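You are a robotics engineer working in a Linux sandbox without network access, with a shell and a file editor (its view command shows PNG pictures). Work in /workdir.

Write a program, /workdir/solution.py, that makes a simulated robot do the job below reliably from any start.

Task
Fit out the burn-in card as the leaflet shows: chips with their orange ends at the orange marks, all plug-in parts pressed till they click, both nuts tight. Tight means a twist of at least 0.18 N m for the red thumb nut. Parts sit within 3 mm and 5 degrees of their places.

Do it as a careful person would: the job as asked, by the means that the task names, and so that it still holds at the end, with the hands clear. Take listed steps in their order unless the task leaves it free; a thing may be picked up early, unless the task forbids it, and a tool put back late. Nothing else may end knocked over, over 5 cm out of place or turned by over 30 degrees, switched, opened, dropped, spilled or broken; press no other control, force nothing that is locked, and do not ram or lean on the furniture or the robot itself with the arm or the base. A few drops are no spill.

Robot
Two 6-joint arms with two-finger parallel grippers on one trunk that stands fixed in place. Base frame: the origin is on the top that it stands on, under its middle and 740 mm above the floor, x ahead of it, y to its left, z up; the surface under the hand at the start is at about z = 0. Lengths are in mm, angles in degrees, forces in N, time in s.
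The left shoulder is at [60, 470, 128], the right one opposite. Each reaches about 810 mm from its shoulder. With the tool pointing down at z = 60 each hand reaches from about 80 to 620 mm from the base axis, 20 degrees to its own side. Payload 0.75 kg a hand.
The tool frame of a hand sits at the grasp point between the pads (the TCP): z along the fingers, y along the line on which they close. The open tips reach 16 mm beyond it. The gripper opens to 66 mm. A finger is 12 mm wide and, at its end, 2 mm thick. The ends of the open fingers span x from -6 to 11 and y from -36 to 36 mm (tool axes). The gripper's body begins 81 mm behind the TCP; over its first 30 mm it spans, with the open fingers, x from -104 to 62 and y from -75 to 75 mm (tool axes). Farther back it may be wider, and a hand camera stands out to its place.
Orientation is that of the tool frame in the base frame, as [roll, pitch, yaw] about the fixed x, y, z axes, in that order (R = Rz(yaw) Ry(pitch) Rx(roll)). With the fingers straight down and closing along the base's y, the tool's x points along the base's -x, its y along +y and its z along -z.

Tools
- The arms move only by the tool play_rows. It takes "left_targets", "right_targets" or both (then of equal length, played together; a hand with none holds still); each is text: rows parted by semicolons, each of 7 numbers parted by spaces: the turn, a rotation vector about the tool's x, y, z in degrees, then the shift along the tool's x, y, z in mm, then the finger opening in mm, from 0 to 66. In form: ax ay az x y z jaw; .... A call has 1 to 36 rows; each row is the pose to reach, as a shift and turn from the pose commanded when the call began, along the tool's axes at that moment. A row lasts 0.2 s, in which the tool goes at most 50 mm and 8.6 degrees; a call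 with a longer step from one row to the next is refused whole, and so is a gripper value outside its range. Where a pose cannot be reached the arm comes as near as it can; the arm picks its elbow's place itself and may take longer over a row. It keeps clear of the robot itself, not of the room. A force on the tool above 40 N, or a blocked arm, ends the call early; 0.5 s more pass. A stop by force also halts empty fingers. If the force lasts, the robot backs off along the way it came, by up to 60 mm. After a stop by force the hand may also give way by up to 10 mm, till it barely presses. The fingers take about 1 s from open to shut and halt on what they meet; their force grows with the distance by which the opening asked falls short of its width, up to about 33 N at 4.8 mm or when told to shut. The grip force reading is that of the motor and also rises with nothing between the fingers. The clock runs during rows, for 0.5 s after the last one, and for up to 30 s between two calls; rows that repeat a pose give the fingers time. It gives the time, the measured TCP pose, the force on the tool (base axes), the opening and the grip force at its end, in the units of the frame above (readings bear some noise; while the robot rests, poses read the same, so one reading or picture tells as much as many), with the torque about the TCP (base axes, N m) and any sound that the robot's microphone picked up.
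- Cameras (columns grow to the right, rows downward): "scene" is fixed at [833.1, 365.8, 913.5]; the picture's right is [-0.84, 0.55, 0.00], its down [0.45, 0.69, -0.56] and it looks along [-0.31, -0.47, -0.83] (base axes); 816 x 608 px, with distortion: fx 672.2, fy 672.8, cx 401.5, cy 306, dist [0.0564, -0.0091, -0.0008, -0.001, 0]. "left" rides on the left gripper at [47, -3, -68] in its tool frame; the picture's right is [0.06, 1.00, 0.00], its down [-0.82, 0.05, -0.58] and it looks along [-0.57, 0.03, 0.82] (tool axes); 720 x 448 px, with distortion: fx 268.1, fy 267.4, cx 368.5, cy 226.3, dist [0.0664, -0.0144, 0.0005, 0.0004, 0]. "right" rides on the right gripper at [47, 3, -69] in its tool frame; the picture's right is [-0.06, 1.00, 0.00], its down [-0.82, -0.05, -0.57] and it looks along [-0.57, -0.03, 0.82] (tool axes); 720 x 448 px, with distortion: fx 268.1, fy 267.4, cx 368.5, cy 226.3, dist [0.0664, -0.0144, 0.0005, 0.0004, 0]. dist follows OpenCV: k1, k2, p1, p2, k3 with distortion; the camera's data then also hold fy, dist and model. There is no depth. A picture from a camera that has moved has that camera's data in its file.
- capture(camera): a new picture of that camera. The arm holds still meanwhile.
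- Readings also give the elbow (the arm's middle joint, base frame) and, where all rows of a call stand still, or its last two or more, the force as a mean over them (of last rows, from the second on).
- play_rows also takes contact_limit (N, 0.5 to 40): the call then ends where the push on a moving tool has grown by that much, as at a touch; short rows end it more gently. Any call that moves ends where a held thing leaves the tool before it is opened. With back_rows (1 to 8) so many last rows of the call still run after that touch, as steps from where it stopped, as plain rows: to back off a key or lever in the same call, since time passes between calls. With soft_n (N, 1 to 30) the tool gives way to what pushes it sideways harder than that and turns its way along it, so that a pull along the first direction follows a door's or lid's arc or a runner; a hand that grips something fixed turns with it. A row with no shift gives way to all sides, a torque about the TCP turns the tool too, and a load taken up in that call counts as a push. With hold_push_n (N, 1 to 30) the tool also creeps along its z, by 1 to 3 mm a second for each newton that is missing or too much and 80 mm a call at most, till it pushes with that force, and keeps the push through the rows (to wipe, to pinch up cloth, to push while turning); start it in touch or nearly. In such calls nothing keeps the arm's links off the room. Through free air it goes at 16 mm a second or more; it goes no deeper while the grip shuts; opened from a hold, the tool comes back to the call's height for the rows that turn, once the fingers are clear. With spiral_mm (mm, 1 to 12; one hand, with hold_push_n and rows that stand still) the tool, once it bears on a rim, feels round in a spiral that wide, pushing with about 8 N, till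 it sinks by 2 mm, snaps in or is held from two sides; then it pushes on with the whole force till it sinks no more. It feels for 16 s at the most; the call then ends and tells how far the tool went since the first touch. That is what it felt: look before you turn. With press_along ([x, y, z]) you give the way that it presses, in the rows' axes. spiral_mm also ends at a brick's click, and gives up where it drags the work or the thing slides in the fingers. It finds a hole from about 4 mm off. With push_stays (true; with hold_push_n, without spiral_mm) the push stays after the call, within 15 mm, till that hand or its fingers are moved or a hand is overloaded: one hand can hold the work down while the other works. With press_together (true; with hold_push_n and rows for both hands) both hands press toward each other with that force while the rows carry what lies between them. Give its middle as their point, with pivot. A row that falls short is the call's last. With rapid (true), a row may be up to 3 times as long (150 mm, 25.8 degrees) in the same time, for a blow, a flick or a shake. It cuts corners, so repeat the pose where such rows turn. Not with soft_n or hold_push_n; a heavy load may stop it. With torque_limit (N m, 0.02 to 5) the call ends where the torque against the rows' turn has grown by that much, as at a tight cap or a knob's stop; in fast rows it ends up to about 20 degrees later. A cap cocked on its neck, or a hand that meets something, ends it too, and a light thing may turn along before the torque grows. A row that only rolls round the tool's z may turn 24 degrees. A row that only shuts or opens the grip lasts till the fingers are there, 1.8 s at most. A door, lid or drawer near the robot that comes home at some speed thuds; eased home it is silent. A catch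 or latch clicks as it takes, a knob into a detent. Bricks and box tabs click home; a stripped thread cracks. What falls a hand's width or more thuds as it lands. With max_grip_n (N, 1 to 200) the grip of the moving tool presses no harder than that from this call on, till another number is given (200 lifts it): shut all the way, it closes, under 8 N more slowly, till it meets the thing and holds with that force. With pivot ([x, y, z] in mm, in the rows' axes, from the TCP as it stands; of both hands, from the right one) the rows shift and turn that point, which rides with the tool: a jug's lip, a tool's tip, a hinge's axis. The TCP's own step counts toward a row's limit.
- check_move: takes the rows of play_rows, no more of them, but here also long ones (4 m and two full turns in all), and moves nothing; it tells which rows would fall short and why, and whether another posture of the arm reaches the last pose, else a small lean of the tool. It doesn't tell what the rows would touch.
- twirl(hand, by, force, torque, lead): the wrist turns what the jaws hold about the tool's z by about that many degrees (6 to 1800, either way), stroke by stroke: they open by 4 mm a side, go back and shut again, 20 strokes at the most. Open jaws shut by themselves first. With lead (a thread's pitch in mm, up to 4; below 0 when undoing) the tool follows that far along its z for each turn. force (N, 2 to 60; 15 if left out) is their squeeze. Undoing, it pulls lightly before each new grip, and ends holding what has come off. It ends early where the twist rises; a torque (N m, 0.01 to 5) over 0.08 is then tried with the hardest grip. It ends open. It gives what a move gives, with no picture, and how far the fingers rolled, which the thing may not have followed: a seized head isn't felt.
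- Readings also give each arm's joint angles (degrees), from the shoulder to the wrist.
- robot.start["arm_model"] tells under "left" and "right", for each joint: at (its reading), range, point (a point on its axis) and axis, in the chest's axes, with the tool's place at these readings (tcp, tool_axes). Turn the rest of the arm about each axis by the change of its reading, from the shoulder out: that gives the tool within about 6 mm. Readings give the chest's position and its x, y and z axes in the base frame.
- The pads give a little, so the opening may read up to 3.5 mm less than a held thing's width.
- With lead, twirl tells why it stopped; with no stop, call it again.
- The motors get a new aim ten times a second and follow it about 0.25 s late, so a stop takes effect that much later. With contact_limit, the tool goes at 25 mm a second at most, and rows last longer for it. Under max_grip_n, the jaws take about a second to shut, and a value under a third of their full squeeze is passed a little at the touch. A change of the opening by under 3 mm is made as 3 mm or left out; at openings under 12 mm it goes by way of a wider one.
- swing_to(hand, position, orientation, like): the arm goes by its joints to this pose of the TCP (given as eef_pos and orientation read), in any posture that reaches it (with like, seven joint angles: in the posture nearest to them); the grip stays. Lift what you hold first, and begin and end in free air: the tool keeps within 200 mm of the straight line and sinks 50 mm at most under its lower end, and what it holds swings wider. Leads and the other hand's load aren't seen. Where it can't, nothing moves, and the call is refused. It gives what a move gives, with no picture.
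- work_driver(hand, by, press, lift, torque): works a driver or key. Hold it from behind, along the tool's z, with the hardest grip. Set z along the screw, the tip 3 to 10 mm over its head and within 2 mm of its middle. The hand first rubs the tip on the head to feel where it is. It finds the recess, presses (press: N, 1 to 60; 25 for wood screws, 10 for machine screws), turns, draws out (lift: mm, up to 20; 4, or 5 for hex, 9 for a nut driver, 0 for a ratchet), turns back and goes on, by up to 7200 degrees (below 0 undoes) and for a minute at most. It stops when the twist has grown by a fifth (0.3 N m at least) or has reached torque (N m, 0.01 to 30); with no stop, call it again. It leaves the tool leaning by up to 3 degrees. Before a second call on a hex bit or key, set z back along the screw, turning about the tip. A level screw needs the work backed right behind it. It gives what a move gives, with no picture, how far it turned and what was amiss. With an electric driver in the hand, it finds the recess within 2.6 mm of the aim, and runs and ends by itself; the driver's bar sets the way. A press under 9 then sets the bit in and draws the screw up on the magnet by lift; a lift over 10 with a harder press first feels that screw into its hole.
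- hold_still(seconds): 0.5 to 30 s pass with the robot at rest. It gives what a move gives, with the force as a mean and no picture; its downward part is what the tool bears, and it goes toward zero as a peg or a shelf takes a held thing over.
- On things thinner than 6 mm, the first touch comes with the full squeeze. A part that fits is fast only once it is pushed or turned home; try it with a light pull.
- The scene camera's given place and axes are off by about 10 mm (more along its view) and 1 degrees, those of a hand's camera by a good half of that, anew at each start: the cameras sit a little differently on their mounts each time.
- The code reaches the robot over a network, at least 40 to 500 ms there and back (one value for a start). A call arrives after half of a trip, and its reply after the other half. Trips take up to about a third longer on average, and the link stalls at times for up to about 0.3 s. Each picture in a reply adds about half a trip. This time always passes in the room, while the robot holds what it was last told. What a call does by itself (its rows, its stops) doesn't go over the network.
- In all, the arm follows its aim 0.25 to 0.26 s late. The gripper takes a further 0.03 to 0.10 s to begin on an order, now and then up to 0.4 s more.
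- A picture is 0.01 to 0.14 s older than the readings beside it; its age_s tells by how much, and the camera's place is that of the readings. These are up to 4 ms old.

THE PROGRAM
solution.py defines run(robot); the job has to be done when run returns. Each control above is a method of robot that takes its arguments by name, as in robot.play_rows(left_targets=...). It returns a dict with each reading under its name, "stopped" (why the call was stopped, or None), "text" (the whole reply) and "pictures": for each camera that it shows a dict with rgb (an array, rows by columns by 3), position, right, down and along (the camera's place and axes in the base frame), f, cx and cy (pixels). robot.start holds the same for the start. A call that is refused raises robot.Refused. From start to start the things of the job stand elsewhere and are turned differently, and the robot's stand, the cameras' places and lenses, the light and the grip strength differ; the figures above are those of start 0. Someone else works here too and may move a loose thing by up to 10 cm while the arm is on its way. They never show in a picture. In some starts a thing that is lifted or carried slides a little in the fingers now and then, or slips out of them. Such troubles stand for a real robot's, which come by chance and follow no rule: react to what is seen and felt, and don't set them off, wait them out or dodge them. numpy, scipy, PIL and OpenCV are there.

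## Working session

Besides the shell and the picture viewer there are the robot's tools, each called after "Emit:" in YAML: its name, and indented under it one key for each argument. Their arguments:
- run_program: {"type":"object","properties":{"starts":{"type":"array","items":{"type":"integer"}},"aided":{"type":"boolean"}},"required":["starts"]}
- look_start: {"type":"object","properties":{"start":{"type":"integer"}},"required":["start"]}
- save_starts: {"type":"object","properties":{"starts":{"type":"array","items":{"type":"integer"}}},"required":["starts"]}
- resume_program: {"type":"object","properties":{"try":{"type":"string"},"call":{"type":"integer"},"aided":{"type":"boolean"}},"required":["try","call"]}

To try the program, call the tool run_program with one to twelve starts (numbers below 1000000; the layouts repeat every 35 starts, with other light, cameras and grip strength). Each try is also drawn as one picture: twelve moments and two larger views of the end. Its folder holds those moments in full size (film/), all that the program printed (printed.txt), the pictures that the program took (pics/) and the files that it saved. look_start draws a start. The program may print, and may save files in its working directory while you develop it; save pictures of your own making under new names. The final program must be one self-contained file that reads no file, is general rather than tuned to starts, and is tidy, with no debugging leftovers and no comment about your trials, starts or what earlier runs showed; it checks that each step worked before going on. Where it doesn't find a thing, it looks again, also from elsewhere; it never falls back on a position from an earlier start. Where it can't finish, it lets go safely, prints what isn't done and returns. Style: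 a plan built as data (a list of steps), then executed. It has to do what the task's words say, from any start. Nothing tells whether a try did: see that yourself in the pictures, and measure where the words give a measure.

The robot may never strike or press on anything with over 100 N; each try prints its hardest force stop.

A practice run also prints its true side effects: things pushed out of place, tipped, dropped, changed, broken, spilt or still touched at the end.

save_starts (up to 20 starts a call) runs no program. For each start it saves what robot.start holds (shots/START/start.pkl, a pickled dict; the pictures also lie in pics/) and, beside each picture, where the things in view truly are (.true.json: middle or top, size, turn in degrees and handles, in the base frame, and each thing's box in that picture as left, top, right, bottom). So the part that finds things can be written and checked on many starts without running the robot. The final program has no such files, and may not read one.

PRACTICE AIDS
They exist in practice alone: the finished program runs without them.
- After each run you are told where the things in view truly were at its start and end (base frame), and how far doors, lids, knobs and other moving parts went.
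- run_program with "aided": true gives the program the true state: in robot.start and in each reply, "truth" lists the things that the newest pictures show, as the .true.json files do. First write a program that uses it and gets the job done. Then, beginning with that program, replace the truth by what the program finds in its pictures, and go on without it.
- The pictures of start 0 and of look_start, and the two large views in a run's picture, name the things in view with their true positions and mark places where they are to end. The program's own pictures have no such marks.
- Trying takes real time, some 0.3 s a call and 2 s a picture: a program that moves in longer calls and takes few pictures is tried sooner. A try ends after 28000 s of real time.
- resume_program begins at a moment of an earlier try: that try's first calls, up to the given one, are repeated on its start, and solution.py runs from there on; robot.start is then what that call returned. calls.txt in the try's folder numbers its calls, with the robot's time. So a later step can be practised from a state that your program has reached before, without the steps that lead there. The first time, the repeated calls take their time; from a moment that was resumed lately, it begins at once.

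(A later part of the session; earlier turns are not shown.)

```bash
cd /workdir && cat src/85_handling.py src/87_fitting.py src/90_plan.py dev/spy.py dev/full.py
```

```text
# ---------------------------------------------------------------- picking up and setting down


def centred(hold, grasp):
    """A part's pose in the hand once the pads have squared and centred it, given the grasp that was meant."""
    slide = offset(inv(grasp), hold)
    return nudge(inv(grasp), slide * (1, 0, 1, 0, 1, 0))


def close_in(arm, tool, point=TIP, tolerance=.25):
    """Takes a point of the tool down the last millimetres to a pose. Gives how far it has stayed above it."""
    arm.trim(tool, point, tolerance)
    return arm.lower(carry(tool, point)[2], point)


def pick(bench, part, move):
    """Takes a part, aiming by a last look at it."""
    arm, up = bench.use(move.arm.side), upward(part.pose)
    arm.travel(arm.model.joints(shift(HOVER * up) @ part.pose @ move.grasp), bench.space(), OPEN)
    seen = sight_part(bench, part, arm.capture())
    tool = seen @ move.grasp
    depth = (part.kind.solid(seen) @ up).max() - (carry(tool, finger_points(0)) @ up).min()
    arm.glide(shift(min(depth + 5, HOVER) * up) @ tool, jaw=move.width + GAPE)
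    arm.trim(shift(min(depth + 3, HOVER) * up) @ tool, TIP, 1.)
    if depth > 8:
        arm.glide(shift(3 * up) @ tool, 8, free=False)
    if (carry(arm.tool, TIP) - carry(tool, TIP)) @ up > min(depth, 8) + 8 or close_in(arm, tool, tolerance=.7) > 2.5:
        part.oriented = False
        raise Mishap(f"the fingers met something beside the {part.kind.name}")
    arm.grip(0)
    if not -5 < arm.width - move.width < 2.5:
        arm.grip(max(arm.width, move.width) + GAPE)
        part.oriented = False
        raise Mishap(f"the fingers did not close on the {part.kind.name} as they should")
    arm.part, arm.held_width = part, move.width
    arm.grasped = arm.hold = centred(inv(arm.tool) @ seen, move.grasp)
    bench.parts.remove(part)
    if part.kind is BAR and 12 < seen[2, 3] < 30 and not bench.fixtures:
        bench.fixtures.append(BAR.solid(shift(0, 0, -BAR.size[2]) @ seen))  # its supports
    arm.glide(shift(HOVER * up) @ tool)


def sight_hold(arm, view):
    """Measures how the part sits between the fingers. It is taken to have slid only where that fits clearly better."""
    kind, tool = arm.part.kind, arm.tool
    if arm.width < arm.held_width - 5:
        raise Mishap(f"the {kind.name} has slipped out of the fingers")
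    view, axes = view.unmasked(view.pose), np.kron(np.eye(2), tool[:3, :3])

    def fit(hold, spread):
        return fit_edges([view], kind.edges, tool @ hold, axes @ np.diag(spread) ** 2 @ axes.T, (4, 3, 2, 2), least=4.)

    slides = [(x, 0, z, 0, angle, 0) for x, z, angle in steps_around(1, (4, 4, 5)) * (2.5, 2.5, 1.5 if kind is BAR else 5)]
    holds = nudge(arm.grasped, np.array(slides))
    likeliest = np.argsort(-match(view, kind, tool @ holds)[0])[:8]
    held = fit(arm.grasped, [.7, .5, .7, .5, .6, .5])
    slid = max((fit(hold, [2, .5, 2, .5, 4, .5]) for hold in [arm.grasped, *holds[likeliest]]), key=lambda fit: fit.hits)
    LOG.append(dict(tag="hold", kind=kind.name, was=arm.grasped, hold=inv(tool) @ held.pose, slid=inv(tool) @ slid.pose, tool=tool, hits=[(f.hits, f.seen) for f in (held, slid)]))
    if slid.hits > 1.2 * held.hits + 3 and slid.share > .45:
        arm.grasped = arm.hold = inv(tool) @ slid.pose
    else:
        arm.hold = inv(tool) @ held.pose if held.share > .35 else arm.grasped


def sight_card(bench, arm, view):
    """Where the card stands by a picture from close by, in the arm's own reckoning."""
    solids = [part.solid() for part in bench.parts] + ([arm.part.kind.solid(arm.tool @ arm.hold)] if arm.part else [])
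    fit = fit_edges([view.without(solids)], card_edges, bench.card, [1.5, 1.5, 1.5, .3, .3, .3], (7, 5, 3, 2, 2))
    LOG.append(dict(tag="cardfit", pose=fit.pose, hits=fit.hits, seen=fit.seen))
    return fit.pose if fit.share > .4 and fit.hits > 15 else bench.card


def foot_of(arm):
    """The middle of the held part's lower face, in the tool's frame."""
    pose = arm.tool @ arm.hold
    up = upward(pose)
    return carry(inv(arm.tool), pose[:3, 3] - up * (np.abs(up @ pose[:3, :3]) @ arm.part.kind.size) / 2)


def bring(bench, arm, place, height):
    """Carries the held part to some height over a place, and looks at it there."""
    arm.travel(arm.model.joints(shift(0, 0, height) @ place @ inv(arm.hold)), bench.space())
    view = arm.capture()
    sight_hold(arm, view)
    return view


def let_go(bench, arm, pose):
    """Opens the fingers and lifts the hand off the part, which is left at that pose."""
    part = arm.part
    arm.relax()
    arm.grip(arm.held_width + GAPE - 2)
    arm.part, part.pose = None, pose
    bench.parts.append(part)
    arm.rise(HOVER - 5, 8)
    return part


def set_down(bench, arm, place):
    """Stands the held part on the table or a tray."""
    bring(bench, arm, place, HOVER)
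    tool, foot = place @ inv(arm.hold), foot_of(arm)
    arm.glide(shift(0, 0, 7) @ tool, free=False)
    left = close_in(arm, shift(0, 0, -4) @ tool, foot, 1.5)
    LOG.append(dict(tag="down", error=offset(tool, arm.tool), left=left))
    if left > 10:
        raise Mishap(f"something lies where the {arm.part.kind.name} was to be set down")
    pose = shift(offset(tool, arm.tool)[:3] * (1, 1, 0)) @ place
    return let_go(bench, arm, pose)


def put_aside(bench, arm):
    """Sets the held part down wherever the hand can do so most easily."""
    part = arm.part
    sight_hold(arm, arm.capture())
    part.pose = arm.tool @ arm.hold
    places = bench.places(part, lying=part.kind is not BAR)
    grasp = Grasps(inv(arm.hold)[None], np.array([arm.held_width]), np.zeros(1))
    costs = hold_costs(arm, bench.space(), places, grasp, .25)[:, 0] + apart(part.pose, places)[0] / 400
    for place in places[np.argsort(costs)[:np.isfinite(costs).sum()]][:1]:
        return set_down(bench, arm, place)
    raise Mishap(f"there is nowhere to set the {part.kind.name} down")


def make_room(bench, part):
    """Moves the nearest loose neighbour of a part away from it."""
    others = [other for other in bench.parts if other is not part and not other.site and other.kind is not BAR]
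    for other in sorted(others, key=lambda other: apart(other.pose, part.pose)[0])[:2]:
        inspect(bench, other)
        places = bench.places(other)
        places = places[apart(part.pose, places)[0] > 120]
        move = plan_move(list(bench.arms.values()), bench.space(other), other, places, [], .25)
        if move:
            pick(bench, other, move)
            return set_down(bench, move.arm, move.place)
    raise Mishap(f"no hand can get at the {part.kind.name}")


def fetch(bench, kind, seat, lean_cost=1.):
    """Brings a loose part into a hand in a grasp that suits a seat. Gives the arm, and the seat as that grasp turns it."""
    loose = [part for part in bench.parts if part.kind is kind and not part.site]
    if not loose:
        raise Mishap(f"the {kind.name} is not to be found")
    loose.sort(key=lambda part: (not part.oriented, apart(part.pose, bench.card @ seat)[0]))
    goals = bench.card @ shift(0, 0, 2) @ seat @ kind.equals
    for part in loose:
        for _ in range(6):
            inspect(bench, part)
            move = plan_move(list(bench.arms.values()), bench.space(part), part, goals, bench.places(part), lean_cost)
            LOG.append(dict(tag="move", kind=kind.name, pose=part.pose, move=move and (move.arm.side, move.grasp, move.width, move.place, move.final, move.cost)))
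            if move is None:
                break
            pick(bench, part, move)
            if move.final:
                return move.arm, shift(0, 0, -2) @ inv(bench.card) @ move.place
            set_down(bench, move.arm, move.place)
    make_room(bench, loose[0])
    raise Mishap(f"the {kind.name} was hemmed in")


# ---------------------------------------------------------------- fitting parts to the card

GAP = 3.5  # how far over the rim or the stud a part is lined up
PUSHES = (8, 14, 19, 23, 27, 30)


def line_up(bench, arm, seat, height):
    """Holds the part at some height over its seat on the card. Gives the tool's pose for the seat itself."""
    view = arm.capture()
    for _ in range(4):
        sight_hold(arm, view)
        tool, foot = sight_card(bench, arm, view) @ seat @ inv(arm.hold), foot_of(arm)
        goal = shift(0, 0, height) @ tool
        error = offset(arm.tool @ shift(foot), goal @ shift(foot))
        LOG.append(dict(tag="line", error=error))
        if np.linalg.norm(error[:2]) < 3 and -3 < error[2] < 1.5 and np.linalg.norm(error[3:]) < 2:
            return tool
        if error[2] > -8:
            arm.glide(shift(0, 0, 12) @ goal)
        arm.glide(goal, 8)
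        view = arm.capture()
    raise Mishap(f"the {arm.part.kind.name} does not line up with its place")


def hover(bench, arm, seat, height):
    """Carries the held part to well above its seat."""
    arm.travel(arm.model.joints(bench.card @ shift(0, 0, height + 20) @ seat @ inv(arm.hold)), bench.space())


def press_home(arm, tool, point):
    """Presses harder and harder, till a click is heard or the tool strays. Tells whether it clicked."""
    contact = arm.tool
    for force in PUSHES:
        if "snap" in arm.heard:
            break
        arm.press(contact, force, point)
        strayed = carry(arm.tool, point) - carry(contact, point)
        LOG.append(dict(tag="press", force=force, strayed=strayed, read=arm.force, left=carry(arm.tool, point) - carry(tool, point), heard=arm.heard))
        if np.linalg.norm(strayed[:2]) > 4 or strayed[2] < -10:
            break
    return "snap" in arm.heard


def plug_in(bench, step):
    """Sets a part into its socket and presses it till it clicks."""
    arm, seat = fetch(bench, step.kind, step.seat)
    rim = BOARD_Z + SOCKETS[step.name][4] - step.kind.solid(seat)[:, 2].min()
    hover(bench, arm, seat, rim)
    arm.heard = ""
    for along, across in ((0, 0), (0, 0), (1.5, 0), (-1.5, 0), (0, 1.5), (0, -1.5)):
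        tool, foot = line_up(bench, arm, seat, rim + GAP), foot_of(arm)
        sideways = unit(tool[:3, 1] * (1, 1, 0))
        tool = shift(across * sideways + along * np.cross(sideways, Z)) @ tool
        arm.trim(shift(0, 0, rim - 1) @ tool, foot)
        left = arm.lower(carry(tool, foot)[2] + rim - 4, foot)
        LOG.append(dict(tag="touch", left=left + rim - 4, rim=rim, error=offset(tool @ shift(foot), arm.tool @ shift(foot))))
        if press_home(arm, tool, foot):
            let_go(bench, arm, bench.card @ seat).site = step.name
            return
        arm.relax()
        arm.rise(rim + 14, 6)
    raise Mishap(f"the {step.kind.name} does not click into {step.name}")


def misplacement(bench, arm, part, seat):
    """How far and by what angle a picture shows a part off its seat, or None where it does not show it."""
    view = arm.capture()
    card = sight_card(bench, arm, view)
    part.pose = card @ inv(bench.card) @ part.pose
    seen = measure(bench, part, view, (1.5, 1.5, .7, .5, .5, 2))
    part.pose = bench.card @ inv(card) @ (part.pose if seen is None else seen)
    LOG.append(dict(tag="off", error=None if seen is None else offset(card @ seat, seen)))
    return None if seen is None else apart(card @ seat, seen)


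def confirm(bench, arm, part, step, seat):
    """Takes a part that has just been let go as fitted, if it is seen to sit right."""
    off = misplacement(bench, arm, part, seat)
    if off is None or off[0] > 2 or off[1] > 3:
        part.oriented = False
        raise Mishap(f"the {part.kind.name} does not sit right")
    part.site = step.name


def lay_on(bench, step):
    """Lays a heat sink on its chip."""
    arm, seat = fetch(bench, step.kind, step.seat)
    hover(bench, arm, seat, GAP)
    tool, foot = line_up(bench, arm, seat, GAP + 1), foot_of(arm)
    arm.trim(tool, foot)
    left = arm.lower(carry(tool, foot)[2] - 3, foot) - 3
    LOG.append(dict(tag="touch", left=left, rim=0, error=offset(tool @ shift(foot), arm.tool @ shift(foot))))
    if left > 3:
        raise Mishap(f"the {step.kind.name} does not come down on its chip")
    confirm(bench, arm, let_go(bench, arm, bench.card @ seat), step, seat)


def slip_over(bench, step):
    """Lowers the clamp bar over both studs onto the heat sinks."""
    arm, seat = fetch(bench, step.kind, step.seat)
    tips = STUD_TOP - BAR.solid(seat)[:, 2].min()
    hover(bench, arm, seat, tips)
    for along, across in ((0, 0), (0, 0), (1.5, 0), (-1.5, 0), (0, 1.2), (0, -1.2), (3, 0), (-3, 0)):
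        tool, foot = line_up(bench, arm, seat, tips + GAP + 1), foot_of(arm)
        tool = shift((bench.card @ seat)[:3, :2] @ (along, across)) @ tool
        arm.trim(shift(0, 0, tips) @ tool, foot, turning=2.)
        bench.scene()
        left = arm.lower(carry(tool, foot)[2] + tips - 6, foot)
        sight_hold(arm, arm.capture())
        tilt = np.degrees(np.arcsin((arm.tool @ arm.hold)[2, 0]))
        LOG.append(dict(tag="touch", left=left, rim=tips, tilt=tilt, error=offset(tool @ shift(foot), arm.tool @ shift(foot))))
        if left < 2.5 and abs(tilt) < 1.2:
            arm.glide(shift(0, 0, -3) @ tool, 4, free=False)
            LOG.append(dict(tag="touch", left=0, rim=tips, error=offset(tool @ shift(foot), arm.tool @ shift(foot))))
            if (carry(arm.tool, foot) - carry(tool, foot))[2] < 3:
                return confirm(bench, arm, let_go(bench, arm, bench.card @ seat), step, seat)
        arm.glide(shift(0, 0, tips + 16) @ tool, 6, free=False)
    raise Mishap("the clamp bar does not go over the studs")


def screw_on(bench, step):
    """Starts a thumb nut on its stud, runs it down and tightens it."""
    tips = STUD_TOP - NUT.solid(step.seat)[:, 2].min()
    arm, start = fetch(bench, step.kind, shift(0, 0, tips) @ step.seat, lean_cost=15.)
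    hover(bench, arm, start, GAP)
    tool, foot = line_up(bench, arm, start, GAP), foot_of(arm)
    arm.trim(tool, foot)
    left = arm.lower(carry(tool, foot)[2] - 4, foot) - 4
    trace("nut touch", left, offset(tool @ shift(foot), arm.tool @ shift(foot)), arm.q)
    checkpoint(bench, step.name + "_on")
    for _ in range(6):
        arm.read(bench.robot.twirl(hand=arm.side, by=1800, force=15, torque=.3, lead=1.25))
        trace("twirled", offset(tool @ shift(foot), arm.tool @ shift(foot)), arm.width)
        arm.jaw = arm.width
        arm.capture()
        if arm.stopped or "tight" in arm.text or "rose" in arm.text:
            break
    arm.lose_aim()
    part = arm.part
    arm.part, part.pose, part.site = None, bench.card @ step.seat, step.name
    bench.parts.append(part)
    arm.rise(30)
    trace("nut", misplacement(bench, arm, part, step.seat))


# ---------------------------------------------------------------- the plan

TRIES = 8  # for each step


@dataclass(eq=False)
class Step:
    """One line of the plan. `seat` is the pose of the fitted part in the card's frame."""
    name: str
    action: callable
    kind: Kind = None
    seat: np.ndarray = None

    def __str__(self):
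        return f"{self.kind.name} at {self.name}" if self.kind else self.name


def fitting(name, action, kind, place, foot, yaw=0):
    """The step that fits a part, with its foot that high over the board."""
    return Step(name, action, kind, shift(*place[:2], BOARD_Z + foot + kind.size[2] / 2) @ turn(2, yaw))


def find_bearings(bench, _):
    bench.clear_view()
    bench.take_bearings()


def calibrate(bench, step):
    bench.calibrate(step.name.split()[1])


def find_all(bench, _):
    recognise(bench, list(survey(bench)))
    search(bench)


PLAN = [
    Step("find the card", find_bearings),
    Step("calibrate left arm", calibrate),
    Step("calibrate right arm", calibrate),
    Step("find the parts", find_all),
    *[fitting(name, plug_in, CHIP, SOCKETS[name], .5) for name in ("U1", "U2", "U3", "U4")],
    *[fitting(f"the top of {name}", lay_on, SINK, SOCKETS[name], 15.5) for name in ("U1", "U2", "U3", "U4")],
    fitting("the studs", slip_over, BAR, np.mean(list(STUDS.values()), 0), 43.5, yaw=90),
    *[fitting(name, screw_on, NUT, place, 53.5) for name, place in STUDS.items()],
    *[fitting(name, plug_in, kind, SOCKETS[name], 3.2, yaw) for name, kind, yaw in (
        ("R1", YELLOW_LOAD, 0), ("R2", RED_LOAD, 0), ("R3", WHITE_LOAD, 0), ("R4", BLUE_LOAD, 0),
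        ("F1", FUSE, 90), ("F2", FUSE, 90), ("K1", RELAY, 90), ("J1", PLUG, 0), ("J2", PLUG, 0))],
]


def recover(bench):
    """Gets the hands empty and into free air, and looks for whatever is missing."""
    arm = bench.active
    if arm is None:
        return
    if arm.part:
        arm.relax()
        arm.grip(0)
        if arm.width < arm.held_width - 5:
            bench.lost.append((arm.tool @ arm.hold)[:3, 3])
            arm.part = None
    if carry(arm.tool, TIP)[2] < STUD_TOP + 20:
        arm.rise(HOVER, 8)
    if arm.part:
        put_aside(bench, arm)
    if bench.missing() and "find the parts" in bench.done:
        search(bench)


def run(robot):
    bench, mishaps, troubled = Bench(robot), collections.Counter(), False
    while undone := [step for step in PLAN if step.name not in bench.done]:
        step = undone[0]
        try:
            if troubled:
                recover(bench)
            troubled = False
            step.action(bench, step)
            bench.done.add(step.name)
        except (Mishap, robot.Refused) as mishap:
            print(f"{step}: {mishap}")
            mishaps[step], troubled = mishaps[step] + 1, True
            if mishaps[step] >= TRIES:
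                break
    bench.use(None)


# ================================================================ DEV
import os, pickle, sys, time, traceback
np.set_printoptions(precision=1, suppress=True, linewidth=200)
TRACE = open("trace.txt", "w", buffering=1)
def trace(*a): print("%d %.0fs" % (SPY.n, SPY.t), *a, file=TRACE)
class Log:
    def __init__(s, name): s.f = open(name, "wb")
    def append(s, d):
        d.setdefault("n", SPY.n); pickle.dump(d, s.f); s.f.flush(); t = d.get("tag")
        ln = lambda T: np.degrees(np.arccos(np.clip(-T[2, 2], -1, 1)))
        if t == "move":
            m = d["move"]; trace("move", d["kind"], d["pose"][:3, 3], "z", d["pose"][:3, 2], *(("NONE",) if m is None else (m[0], "w%d" % m[2], carry(m[1], TIP), "%.0f>%.0f c%.1f" % (ln(d["pose"] @ m[1]), ln(m[3] @ m[1]), m[5]), "final" if m[4] else m[3][:3, 3])))
        elif t == "hold": trace("  hold", offset(d["was"], d["hold"]), offset(d["was"], d["slid"]), d["hits"])
        elif t == "cardfit": trace("  card", offset(BENCH[0].card, d["pose"]), d["hits"], d["seen"])
        elif t in ("line", "touch", "press", "down", "off", "label", "note"): trace("  " + t, *["%s=%s" % (k, round(v, 1) if isinstance(v, float) else np.round(v * 100) if k == "contrast" else v) for k, v in d.items() if k not in ("tag", "n")])
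class Spy:
    n = t = 0; truth = None
    def attach(s, robot):
        s.r = robot; s.start = robot.start; s.Refused = robot.Refused; s.truth = robot.start.get("truth")
    def __getattr__(s, name):
        def call(**k):
            s.n += 1
            r = getattr(s.r, name)(**k)
            s.truth = r.get("truth", s.truth); s.t = r.get("time", s.t)
            extra = [l for l in r["text"].split("\n") if l and not l.startswith(("left", "right", "time", "chest", "truth", "stops so far"))] if name != "capture" else []
            if extra: trace("TEXT", name, extra)
            if r.get("stopped"): trace("STOP", name, r["stopped"])
            return r
        return call
SPY = Spy(); LOG = Log("log.pkl"); CALLS = Log("calls.pkl")
_play = Arm.play
def spy_play(self, aims, jaw=None, rest=0):
    q0 = self.q.copy()
    try: return _play(self, aims, jaw, rest)
    finally: CALLS.append(dict(side=self.side, q0=q0, q=self.q.copy(), aims=np.array(aims), force=self.force, width=self.width, extra=sys._getframe(1).f_code.co_name + "<" + sys._getframe(2).f_code.co_name + "<" + sys._getframe(3).f_code.co_name, tool=self.tool))
Arm.play = spy_play
def keep(tag, view, **more):
    LOG.append(dict(tag=tag, jpg=cv2.imencode(".jpg", view.rgb, [cv2.IMWRITE_JPEG_QUALITY, 98, cv2.IMWRITE_JPEG_SAMPLING_FACTOR, cv2.IMWRITE_JPEG_SAMPLING_FACTOR_444])[1], pose=view.pose.copy(), free=cv2.imencode(".png", view.free)[1], focal=view.focal, centre=view.centre, dist=view.dist, **more))
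_cap = Arm.capture
def spy_cap(self):
    q0 = self.q.copy(); v = _cap(self)
    keep("view", v, side=self.side, q=self.q.copy(), q0=q0, tool=self.tool, opening=v.opening, who=sys._getframe(1).f_code.co_name, who2=sys._getframe(2).f_code.co_name,
         parts=[(p.kind.name, p.pose.copy(), p.site) for p in BENCH[0].parts], held=self.part and (self.part.kind.name, self.grasped), truth=SPY.truth)
    return v
Arm.capture = spy_cap
_scene = Bench.scene
def spy_scene(b):
    v = _scene(b); keep("scene", v, who=sys._getframe(1).f_code.co_name, parts=[(p.kind.name, p.pose.copy(), p.site) for p in b.parts], truth=SPY.truth); return v
Bench.scene = spy_scene
BENCH = []
_bear = Bench.take_bearings
def spy_bear(b):
    _bear(b); LOG.append(dict(tag="room", card=b.card, leaflet=b.leaflet, trays=b.trays, table=b.table, scene=b.scene_pose, fixtures=b.fixtures, truth=SPY.truth))
Bench.take_bearings = spy_bear
def state(b):
    part = lambda p: p and (p.kind.name, p.pose, p.oriented, p.site)
    return dict(n=SPY.n, parts=[part(p) for p in b.parts], active=b.active and b.active.side, bench={k: v for k, v in vars(b).items() if k not in ("robot", "arms", "parts", "active")},
                arms={s: dict(part=part(a.part), model=vars(a.model), rest={k: v for k, v in vars(a).items() if k not in ("robot", "part", "model")}) for s, a in b.arms.items()})
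def restore(s, robot):
    K = {k.name: k for k in KINDS}; part = lambda p: p and Part(K[p[0]], *p[1:])
    b = Bench.__new__(Bench); vars(b).update(s["bench"], robot=robot, parts=[part(p) for p in s["parts"]], arms={})
    for side, d in s["arms"].items():
        a = b.arms[side] = Arm.__new__(Arm); a.model = Calibration.__new__(Calibration); vars(a.model).update(d["model"]); vars(a).update(d["rest"], robot=robot, part=part(d["part"]))
    b.active = b.arms.get(s["active"]); return b
STATES = open("states.pkl", "wb")
def checkpoint(b, name): pickle.dump((name, state(b)), STATES); STATES.flush(); trace("==", name)
def records(path):
    with open(path, "rb") as f:
        while True:
            try: yield pickle.load(f)
            except EOFError: return
def begin(robot):
    SPY.attach(robot)
    if os.path.exists("/workdir/resume.txt") and robot.start["time"] > 0:
        name, n = open("/workdir/resume.txt").read().split()
        s = [s for _, s in records(f"/workdir/runs/{name}/states.pkl") if s["n"] == int(n)][-1]; b = restore(s, SPY); SPY.n = s["n"]
        LOG.append(dict(tag="room", card=b.card, leaflet=b.leaflet, trays=b.trays, table=b.table, scene=b.scene_pose, truth=None))
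    else: b = Bench(SPY)
    BENCH.append(b); return b
SKIP = ()
def run(robot):
    t0 = time.time(); bench, mishaps, troubled, failed = begin(robot), collections.Counter(), False, []
    try:
        while undone := [step for step in PLAN if step.name not in bench.done and step not in failed and step.name not in SKIP]:
            step = undone[0]
            try:
                if troubled: checkpoint(bench, "recover"); recover(bench)
                troubled = False
                checkpoint(bench, str(step))
                step.action(bench, step)
                bench.done.add(step.name)
            except (Mishap, robot.Refused) as mishap:
                print(SPY.n, step.name[-6:], str(mishap)[:70]); trace("MISHAP", mishap)
                mishaps[step], troubled = mishaps[step] + 1, True
                if mishaps[step] >= 4: failed.append(step)
                if len(failed) > 3: break
        bench.use(None)
    except Exception:
        traceback.print_exc(file=TRACE); print(traceback.format_exc()[-300:])
    checkpoint(bench, "end"); print("FAILED" if failed else "ok", [s.name for s in failed], "calls", SPY.n, "sim %d real %d cpu %d" % (SPY.t, time.time() - t0, time.process_time()))
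```

```bash
cd /workdir && cat src/65_room.py src/68_finding.py; cat tools/lib.py tools/ed.py tools/cl.py
```

```text
# ---------------------------------------------------------------- finding the card, the trays and the leaflet

LEAFLET_SIZE = (420., 298.)
LEAFLET_LEAN = shift(0, 0, 4) @ turn(1, -30)
TRAY_SIZES = ((300., 272.), (300., 282.))
TRAY_FLOOR, TRAY_RIM = 8., 11.
GRID_CELL = 4.
GRID = np.stack(np.meshgrid(np.arange(50, 850, GRID_CELL), np.arange(-800, 800, GRID_CELL)), -1)


def colour_lead(view, channel, rivals):
    """By what share one colour channel exceeds the stronger of its rivals."""
    return (view.smooth[..., channel] - view.smooth[..., rivals].max(-1)) / (view.smooth[..., channel] + 15)


def from_above(view, values, z):
    """A picture of values as a plan of the table."""
    return view.sample(view.project(np.dstack([GRID, np.full(GRID.shape[:2], z)])), values.astype(np.float32))


def find_pattern(plan, patches, count, spacing):
    """The poses at which level patches (x, y, length, width, weight) best match a plan."""
    found, half = [], 70
    for yaw in range(-180, 180, 4):
        kernel = np.zeros((2 * half + 1,) * 2, np.float32)
        for x, y, length, width, weight in patches:
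            corners = block(turn(2, yaw) @ shift(x, y, 0), (length, width, 0))[:, :2] / GRID_CELL + half
            cv2.fillConvexPoly(kernel, cv2.convexHull(np.round(16 * corners).astype(np.int32)), weight, shift=4)
        score = cv2.filter2D(plan, -1, kernel, borderType=cv2.BORDER_CONSTANT)
        for _ in range(count):
            _, best, _, cell = cv2.minMaxLoc(score)
            cv2.circle(score, cell, int(spacing / GRID_CELL), -1e9, -1)
            found.append((best, shift(*GRID[cell[::-1]], 0) @ turn(2, yaw)))
    chosen = []
    for _, pose in sorted(found, key=lambda item: -item[0]):
        if len(chosen) < count and all(apart(pose, other)[0] > spacing for other in chosen):
            chosen.append(pose)
    return chosen


def best_fit(views, model, starts, spread, radii, enough, **options):
    """Fits from one start after the other, till one is good enough."""
    best = None
    for start in starts:
        fit = fit_edges(views, model, start, spread, radii, **options)
        best = fit if best is None or fit.hits > best.hits else best
        if best.share >= enough and best.hits > 40:
            break
    return best


def steps_around(length, reach=(1, 1, 1)):
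    """The steps to the neighbours in a grid, shortest first."""
    return length * np.array(sorted(itertools.product(*(range(-n, n + 1) for n in reach)), key=np.linalg.norm), float)


def level(pose, z=0.):
    return shift(pose[0, 3], pose[1, 3], z) @ turn(2, heading(pose[:3, 0]))


def find_card(view):
    """Fits the card in a picture of the whole table, or gives None."""
    greenness = np.clip(colour_lead(view, 1, [0]) / .12, 0, 1) * (colour_lead(view, 2, [1]) < .03) - .2
    patches = [(0, 0, 225, 304, -.5), (0, 0, *BOARD_SIZE, 1.)] + [(*socket[:4], -.5) for socket in SOCKETS.values()]
    roughs = find_pattern(from_above(view, greenness, BOARD_Z), patches, 4, 20)
    starts = [shift(step) @ rough @ turn(2, flip) for rough in roughs for step in steps_around(12, (2, 2, 0)) for flip in (0, 180)]
    fit = best_fit([view], card_edges, starts, [20, 20, 20, 1, 1, 4], (10, 6, 4, 3, 2), .75)
    return fit if fit.share > .55 and fit.hits > 80 else None


def find_trays(view):
    """Pose and size of each tray."""
    trays = []
    blueness = np.clip(colour_lead(view, 2, [0]) / .2, 0, 1) - .5
    for rough in find_pattern(from_above(view, blueness, TRAY_RIM), [(0, 0, 350, 325, -3.), (0, 0, 300, 275, 1.)], 2, 280):
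        options = []
        for size, yaw in itertools.product(TRAY_SIZES, (0, 90)):
            edges = Edges.join([e for _, _, e in rectangle(0, 0, TRAY_RIM, *size, [25] * 4, (-1, 0, 1))])
            fit = fit_edges([view], lambda eye: edges, rough @ turn(2, yaw), [20, 20, 2, .1, .1, 4], (12, 8, 4, 3, 2))
            options.append((fit.hits, level(fit.pose), size))
        hits, pose, size = max(options, key=lambda option: option[0])
        if hits > 25:
            trays.append((pose, size))
    return trays


def find_table(view, card):
    """The outline of the table top: that of the bare patches which lie around the card."""
    bare = cv2.morphologyEx((from_above(view, view.likeness("table"), 0) > 50).astype(np.uint8), cv2.MORPH_OPEN, np.ones((5, 5)))
    count, patches = cv2.connectedComponents(bare)
    near = np.linalg.norm(GRID - card[:2, 3], axis=-1) < 330
    points = GRID[np.isin(patches, [k for k in range(1, count) if (patches[near] == k).any()])]
    return cv2.convexHull(points.astype(np.float32))


def leaflet_edges(_):
    """The sheet's rim, and that of its picture from above."""
    pieces = []
    for (left, right, low, high), count, tint in (((-210, 210, 0, 298), 16, (0, 0, 0)), ((52.5, 149, 11, 79), 8, (-.33,) * 3)):
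        a, b, c, d = (0, left, low), (0, right, low), (0, right, high), (0, left, high)
        pieces += [Edges.line(*side, count, tint) for side in ((a, b, -Z), (b, c, Y), (c, d, Z), (d, a, -Y))]
    return Edges.join(pieces).moved(LEAFLET_LEAN)


def find_leaflet(view):
    """The pose of the leaflet's foot, found by the two dark green pictures on its bottom row, or None."""
    paleness = np.log(view.smooth.min(2) + 15) - np.clip(colour_lead(view, 1, [0]) / .2, 0, 1)
    paleness = cv2.GaussianBlur(paleness, (0, 0), 1.5)
    dark = [(0, y, z) for y in (62, 100, 139) for z in (18, 32)] + [(0, -138, 38), (0, -95, 25), (0, -65, 42)]
    pale = [(0, y, z) for y in (-185, -25, 25, 175) for z in (20, 65)] + [(0, -135, 14), (0, -65, 80)]
    best = []
    for yaw in range(-24, 25, 4):
        x, y = (v.ravel() for v in np.meshgrid(np.arange(100, 400, 6), np.arange(-350, 350, 6)))
        poses = shift(np.column_stack([x, y, 0 * x])) @ turn(2, yaw)
        inked, blank = (np.sort(view.sample(view.project(carry(poses @ LEAFLET_LEAN, p)), paleness)) for p in (dark, pale))
        score = blank[:, :6].mean(1) - inked[:, -6:].mean(1)
        best += [(score[k], poses[k]) for k in np.argsort(-score)[:5]]
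    starts = [pose for _, pose in sorted(best, key=lambda item: -item[0])]
    fit = best_fit([view], leaflet_edges, starts, [10, 10, 5, .6, .6, 4], (8, 5, 3, 2), .7)
    return level(fit.pose) if fit.hits > 40 else None


def leaflet_solids(foot):
    width, length = LEAFLET_SIZE
    return [block(foot @ LEAFLET_LEAN @ shift(0, 0, s), (6, width + 6, 12)) for s in np.arange(5, length + 5, 10)]


def tray_solids(pose, size):
    rims = [block(pose @ shift(outward * (np.array([*size, 0]) / 2 - 2.5) + TRAY_RIM / 2 * Z),
                  np.where(outward, 5, (*size, TRAY_RIM))) for outward in (X, -X, Y, -Y)]
    return rims + [block(pose @ shift(0, 0, TRAY_FLOOR / 2), (*size, TRAY_FLOOR))]


def card_solids(card):
    blocks = [(0, 0, *CARD_SIZE)] + [(x, y, 8, 8, STUD_TOP) for x, y in STUDS.values()]
    blocks += [(x, y, length, width, BOARD_Z + height) for x, y, length, width, height in SOCKETS.values()]
    blocks += [(17, y, 28, 12, BOARD_Z + 10) for y in (-120, 120)]  # capacitors
    return [block(card @ shift(x, y, top / 2), (length, width, top)) for x, y, length, width, top in blocks]


# ---------------------------------------------------------------- finding and measuring parts


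def match(view, kind, poses):
    """For each pose: how well the colours in and around the part's outline agree, and what share of it shows."""
    eyes = carry(inv(poses), [view.eye])[:, 0]
    rims = kind.rims.only(slice(None, None, 2))
    rim = kind.facing(eyes)[:, ::2].prod(-1) < 0
    across = unit(np.cross(rims.along, rims.points - eyes[:, None]))
    across *= np.sign((across * rims.outward).sum(-1, keepdims=True))
    width = 2.2 * np.maximum(1, np.linalg.norm(eyes, axis=1) / view.focal[0])[:, None, None]
    inner, outer = (view.project(carry(poses, rims.points + way * width * across)) for way in (-1, 1))
    shown = rim * view.sample(inner, view.free, nearest=True) * view.sample(outer, view.free, nearest=True)
    inside, outside = (view.sample(pixels, view.likeness(kind.colour)) / 100 for pixels in (inner, outer))
    step = ramp(np.linalg.norm(view.sample(inner) - view.sample(outer), axis=-1), 10, 45)
    score = ((.5 * inside + .5 * (inside - outside).clip(0) * step + .2 * step) * shown).sum(1) / (1.2 * shown.sum(1) + 1e-6)
    for x, y, z, length, width, colour in kind.marks:
        pixels = view.project(carry(poses, block(shift(x, y, z), (.5 * length, .6 * width, 0))[::2]))
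        marked = view.sample(pixels, view.likeness(colour)).mean(1) / 100
        score += .3 * (marked - .7) * (unit(eyes)[:, 2] > .3) - .1 * (unit(eyes)[:, 2] <= .3)
    return score - .12 * kind.squat * (np.abs(poses[:, 2, 2]) < .7), shown.sum(1) / rim.sum(1)


def shade_in(view, kind, pose):
    """The log of the brightness of the part's upper face against that of the ground around it."""
    solid = kind.solid(pose)
    top = solid[np.argsort(-solid[:, 2])[:kind.sides]]
    ring = pose[:3, 3] + carry(turn(2, np.arange(0, 360, 20)), [(min(kind.size[0], 40), 0, 0)])[:, 0]
    inside, around = (view.sample(view.project(points)).max(1) for points in ((top + top.mean(0)) / 2, ring))
    return np.log((np.median(inside) + 8) / (np.percentile(around, 65) + 8))


def agreement(views, kind, pose):
    """The match over all pictures that show the place, from 0 to about 1."""
    scores, weights, shades = [], [], []
    for view in views:
        (score,), (shown,) = match(view, kind, pose[None])
        if shown > (.2 if kind is BAR else .55):
            scores.append(score)
            weights.append(shown * view.focal[0] / np.linalg.norm(view.eye - pose[:3, 3]))
            shades.append(0 if kind.shade is None else shade_in(view, kind, pose) - kind.shade)
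    if not scores:
        return 0.
    return np.average(scores, weights=weights) - .6 * ramp(abs(np.median(shades)), .15 if kind.shade is None or kind.shade > -.5 else .5, 1.2)


def showing(views, point, most):
    """The pictures that show a point best."""
    views = [view for view in views if view.shows(point + 8 * CORNERS).mean() > .5]
    return sorted(views, key=lambda view: np.linalg.norm(view.eye - point) / view.focal[0])[:most]


def fit_part(views, kind, pose, spread, coarse=(6, 4, 2)):
    """Fits by colour first, which shadows do not disturb, and then by the edges themselves."""
    rough = fit_edges([view.tinted(kind.colour) for view in views], kind.silhouette, pose, spread, coarse, least=8.)
    return fit_edges(views, kind.edges, rough.pose, spread, (2.5, 2, 2), least=4., prior=pose)


def seeds(view, colour, radius):
    """Points on the table at the middles of blobs of a colour, given how wide such a part is at least."""
    pixels = np.stack(np.meshgrid(*(np.arange(n) for n in view.free.shape[::-1])), -1)
    mask = view.likeness(colour) > 50
    mask = cv2.morphologyEx(mask.astype(np.uint8), cv2.MORPH_OPEN, np.ones((3, 3)))
    depth = cv2.distanceTransform(cv2.morphologyEx(mask, cv2.MORPH_CLOSE, np.ones((7, 7))) & view.free, cv2.DIST_L2, 5)
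    depth = cv2.GaussianBlur(depth, (0, 0), 2)
    peaks = pixels[(depth >= cv2.dilate(depth, np.ones((13, 13)))) & (depth > 1.2)]
    if not len(peaks):
        return np.zeros((0, 3))
    points = view.at_height(peaks, 20)
    wide = depth[peaks[:, 1], peaks[:, 0]] * np.linalg.norm(points - view.eye, axis=1) / view.focal[0]
    return points[np.argsort(-wide)][(np.sort(wide)[::-1] > radius) & (np.sort(wide)[::-1] < 36)]


def guesses(view, kind, point, ground):
    """Poses in which a part may lie near a point. `ground` gives the tilts and heights that the place allows."""
    step = 30 if kind.sides > 4 else 5 if kind is BAR else 15
    ways = (turn(2, np.arange(0, 360 if kind.marks else 180, step))[:, None] @ kind.rests()).reshape(-1, 4, 4)
    poses = np.vstack([kind.set_on(tilt @ ways, height) for tilt, height in ground(point, kind)])
    ray = point - view.eye
    poses[:, :2, 3] = view.eye[:2] + ray[:2] * (poses[:, 2:3, 3] - view.eye[2]) / ray[2]
    return poses


def identify(views, kind, point, ground):
    """The best pose for a part of this kind near a point, with its agreement."""
    views = showing(views, point, 4)
    if not views:
        return 0., None
    poses = guesses(views[0], kind, point, ground)
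    for steps, kept in ((steps_around(6, (1, 1, 0)), 40), (steps_around(3, (1, 1, 0)), 40)):
        poses = (shift(steps)[:, None] @ poses).reshape(-1, 4, 4)
        scores = 0
        for view in views[:1 if len(poses) > 1000 else 3]:
            score, shown = match(view, kind, poses)
            scores = scores + np.where(shown > .5, score, .3)
        poses = poses[np.argsort(-scores)[:kept]]
    if agreement(views, kind, poses[0]) < .35:
        return 0., None
    starts = []
    for pose in poses:
        if len(starts) < 4 and all(apart(pose @ kind.lookalikes, other)[1].min() > 14 for other in starts):
            starts.append(pose)
    fits = [fit_part(views, kind, pose, [6, 6, 2, 3, 3, 12]) for pose in starts]
    return max(((agreement(views, kind, fit.pose) * (.6 + .4 * min(1, fit.share / .7)), fit.pose) for fit in fits),
               key=lambda item: item[0])


def find_parts(views, wanted, ground, allowed):
    """Finds parts by kind, `wanted[kind]` of each at most, at points that `allowed` lets pass."""
    candidates = []
    for colour in dict.fromkeys(kind.colour for kind in wanted):
        kinds = [kind for kind in wanted if kind.colour == colour]
        tried = [(shift(0, 0, -99), 0)]
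        for view in views:
            for point in seeds(view, "orange", 1.5) if colour == "chip" else seeds(view, colour, 4.5):
                ray = unit(point - view.eye)
                if not allowed(point) or any(np.linalg.norm(np.cross(pose[:3, 3] - point, ray)) < reach for pose, reach in tried):
                    continue
                tried.append((shift(point), 7))
                for kind in kinds:
                    starts = [point] if colour != "chip" else point + steps_around(13, (1, 1, 0))[1:5]
                    score, pose = max((identify(views, kind, start, ground) for start in starts), key=lambda item: item[0])
                    if score > .5:
                        candidates.append((score, kind, pose))
                        tried.append((pose, (20 if score > .7 else 8)))
    found = []
    for score, kind, pose in sorted(candidates, key=lambda item: -item[0]):
        crowded = any(apart(pose, other.pose)[0] < .4 * (kind.size[:2].min() + other.kind.size[:2].min()) for other in found)
        if not crowded and sum(other.kind is kind for other in found) < wanted[kind]:
            found.append(Part(kind, pose))
    return found


def find_bar(views, allowed):
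    """The best pose for the clamp bar, with its agreement."""
    shown = sum(from_above(view, view.free, 24) for view in views)
    drab = sum(from_above(view, view.likeness("drab") / 100 * view.free, 24) for view in views) / shown.clip(1e-3)
    plan = np.where(shown > .5, drab - .3, 0).astype(np.float32)
    options = [(0., None)]
    for rough in find_pattern(plan, [(0, 0, 290, 46, -.7), (0, 0, *BAR.size[:2], 1.)], 4, 15):
        if allowed(rough[:3, 3]):
            pose = fit_part(views, BAR, rough @ shift(0, 0, 21), [8, 8, 2, 1, .5, 3], (10, 6, 4, 2)).pose
            poses = pose @ shift(np.arange(-40, 41, 2.)[:, None] * X)
            scores = sum(score * shown for score, shown in (match(view, BAR, poses) for view in views))
            fit = fit_part(views, BAR, poses[scores.argmax()], [4, 4, 2, 1, .5, 2])
            options.append((agreement(views, BAR, fit.pose) * (.6 + .4 * min(1, fit.share / .7)), fit.pose))
    return max(options, key=lambda option: option[0])


def label_contrast(view, kind, pose):
    """How sharply a picture shows the part's top (pixels a millimetre), and how much a label stands out on it."""
    length, width, (ink, window) = kind.label
    x, y = np.meshgrid(*(np.arange(1.5 - half, half - 1.4, .5) for half in kind.size[:2] / 2))
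    points = carry(pose, np.dstack([x, y, np.full(x.shape, kind.size[2] / 2)]))
    inside, sight = (np.abs(x) < length / 2) & (np.abs(y) < width / 2), view.eye - points.mean((0, 1))
    if not view.shows(points)[inside].all():
        return 0., 0.
    inked = np.log(cv2.GaussianBlur(view.sample(view.project(points)), (0, 0), 1) + 20) @ np.float32(ink)
    strokes = cv2.morphologyEx(inked, cv2.MORPH_TOPHAT, np.ones(window))[inside]
    return unit(sight) @ pose[:3, 2] * view.focal[0] / np.linalg.norm(sight), np.sqrt(np.mean(strokes ** 2))
import glob,pickle,json,sys,os,time
LOG=[]
for _f in sorted(glob.glob('/workdir/src/[0-9]*.py')): exec(compile(open(_f).read(),_f,'exec'))
np.set_printoptions(precision=2,suppress=True,linewidth=200)
def shot(i): return pickle.load(open(f'/workdir/shots/{i}/start.pkl','rb'))
def truth(i):
    seen={}
    for c in ['scene','left','right']:
        for th in json.load(open(f'/workdir/shots/{i}/pics/000_{c}.true.json'))['things']: seen[(th['name'],tuple(th['centre']))]=th
    return list(seen.values())
def save(name,im): cv2.imwrite('/workdir/view/'+name+'.png',np.ascontiguousarray(im[:,:,::-1]))
def tile(T,n):
    T=list(T)
    while len(T)%n: T.append(T[0]*0)
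    return np.vstack([np.hstack(T[i:i+n]) for i in range(0,len(T),n)])
def dots(im,uv,col=(255,0,0),s=1,r=1):
    for u in np.reshape(uv,(-1,2)):
        if np.abs(u).max()<3000: cv2.circle(im,(int(((u[0]+.5)*s-.5)*16),int(((u[1]+.5)*s-.5)*16)),int(16*r),col,-1,cv2.LINE_AA,4)
    return im
def reading(r,side):
    T=shift(r[side+'_eef_pos']); T[:3,:3]=Rotation.from_euler('xyz',r[side+'_orientation'],degrees=True).as_matrix(); return T
SH={'left':np.array([60,470,128.]),'right':np.array([60,-470,128.])}
def logview(d):
    v=View(dict(rgb=cv2.imdecode(d['jpg'],1),right=X,down=Y,along=Z,position=X,f=d['focal'][0],fy=d['focal'][1],cx=d['centre'][0],cy=d['centre'][1],dist=d['dist'])); v.pose=d['pose'].copy(); v.free=cv2.imdecode(d['free'],0); return v
def records(path):
    with open(path,'rb') as f:
        while True:
            try: yield pickle.load(f)
            except EOFError: return
def log(run,name='log'):
    L=list(records(f'/workdir/runs/{run}/{name}.pkl')); return L[0] if isinstance(L[0],list) else L
def sub(f,*pairs):
    p='/workdir/src/'+f if '/' not in f else '/workdir/'+f; s=open(p).read()
    for a,b in pairs:
        assert a in s,(f,a); s=s.replace(a,b)
    open(p,'w').write(s)
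def between(f,a,b,new):
    p='/workdir/src/'+f if '/' not in f else '/workdir/'+f; s=open(p).read(); i=s.index(a); j=len(s) if b is None else s.index(b,i+1)
    open(p,'w').write(s[:i]+new+s[j:])
from lib import *
C=log(sys.argv[1],'calls')
for c in C:
    if int(sys.argv[2])<=c['n']<=int(sys.argv[3]):
        sh=SH[c['side']]; print(c['n'],len(c['aims']),'q',c['q'].round(1),'dq',(c['q']-c['q0']).round(2),'lag',(c['aims'][-1]-c['q']).round(2),'tip',carry(forward(sh,c['q']),TIP).round(1),'w',c['width'],'F',c['force'].round(),c['extra'])
```

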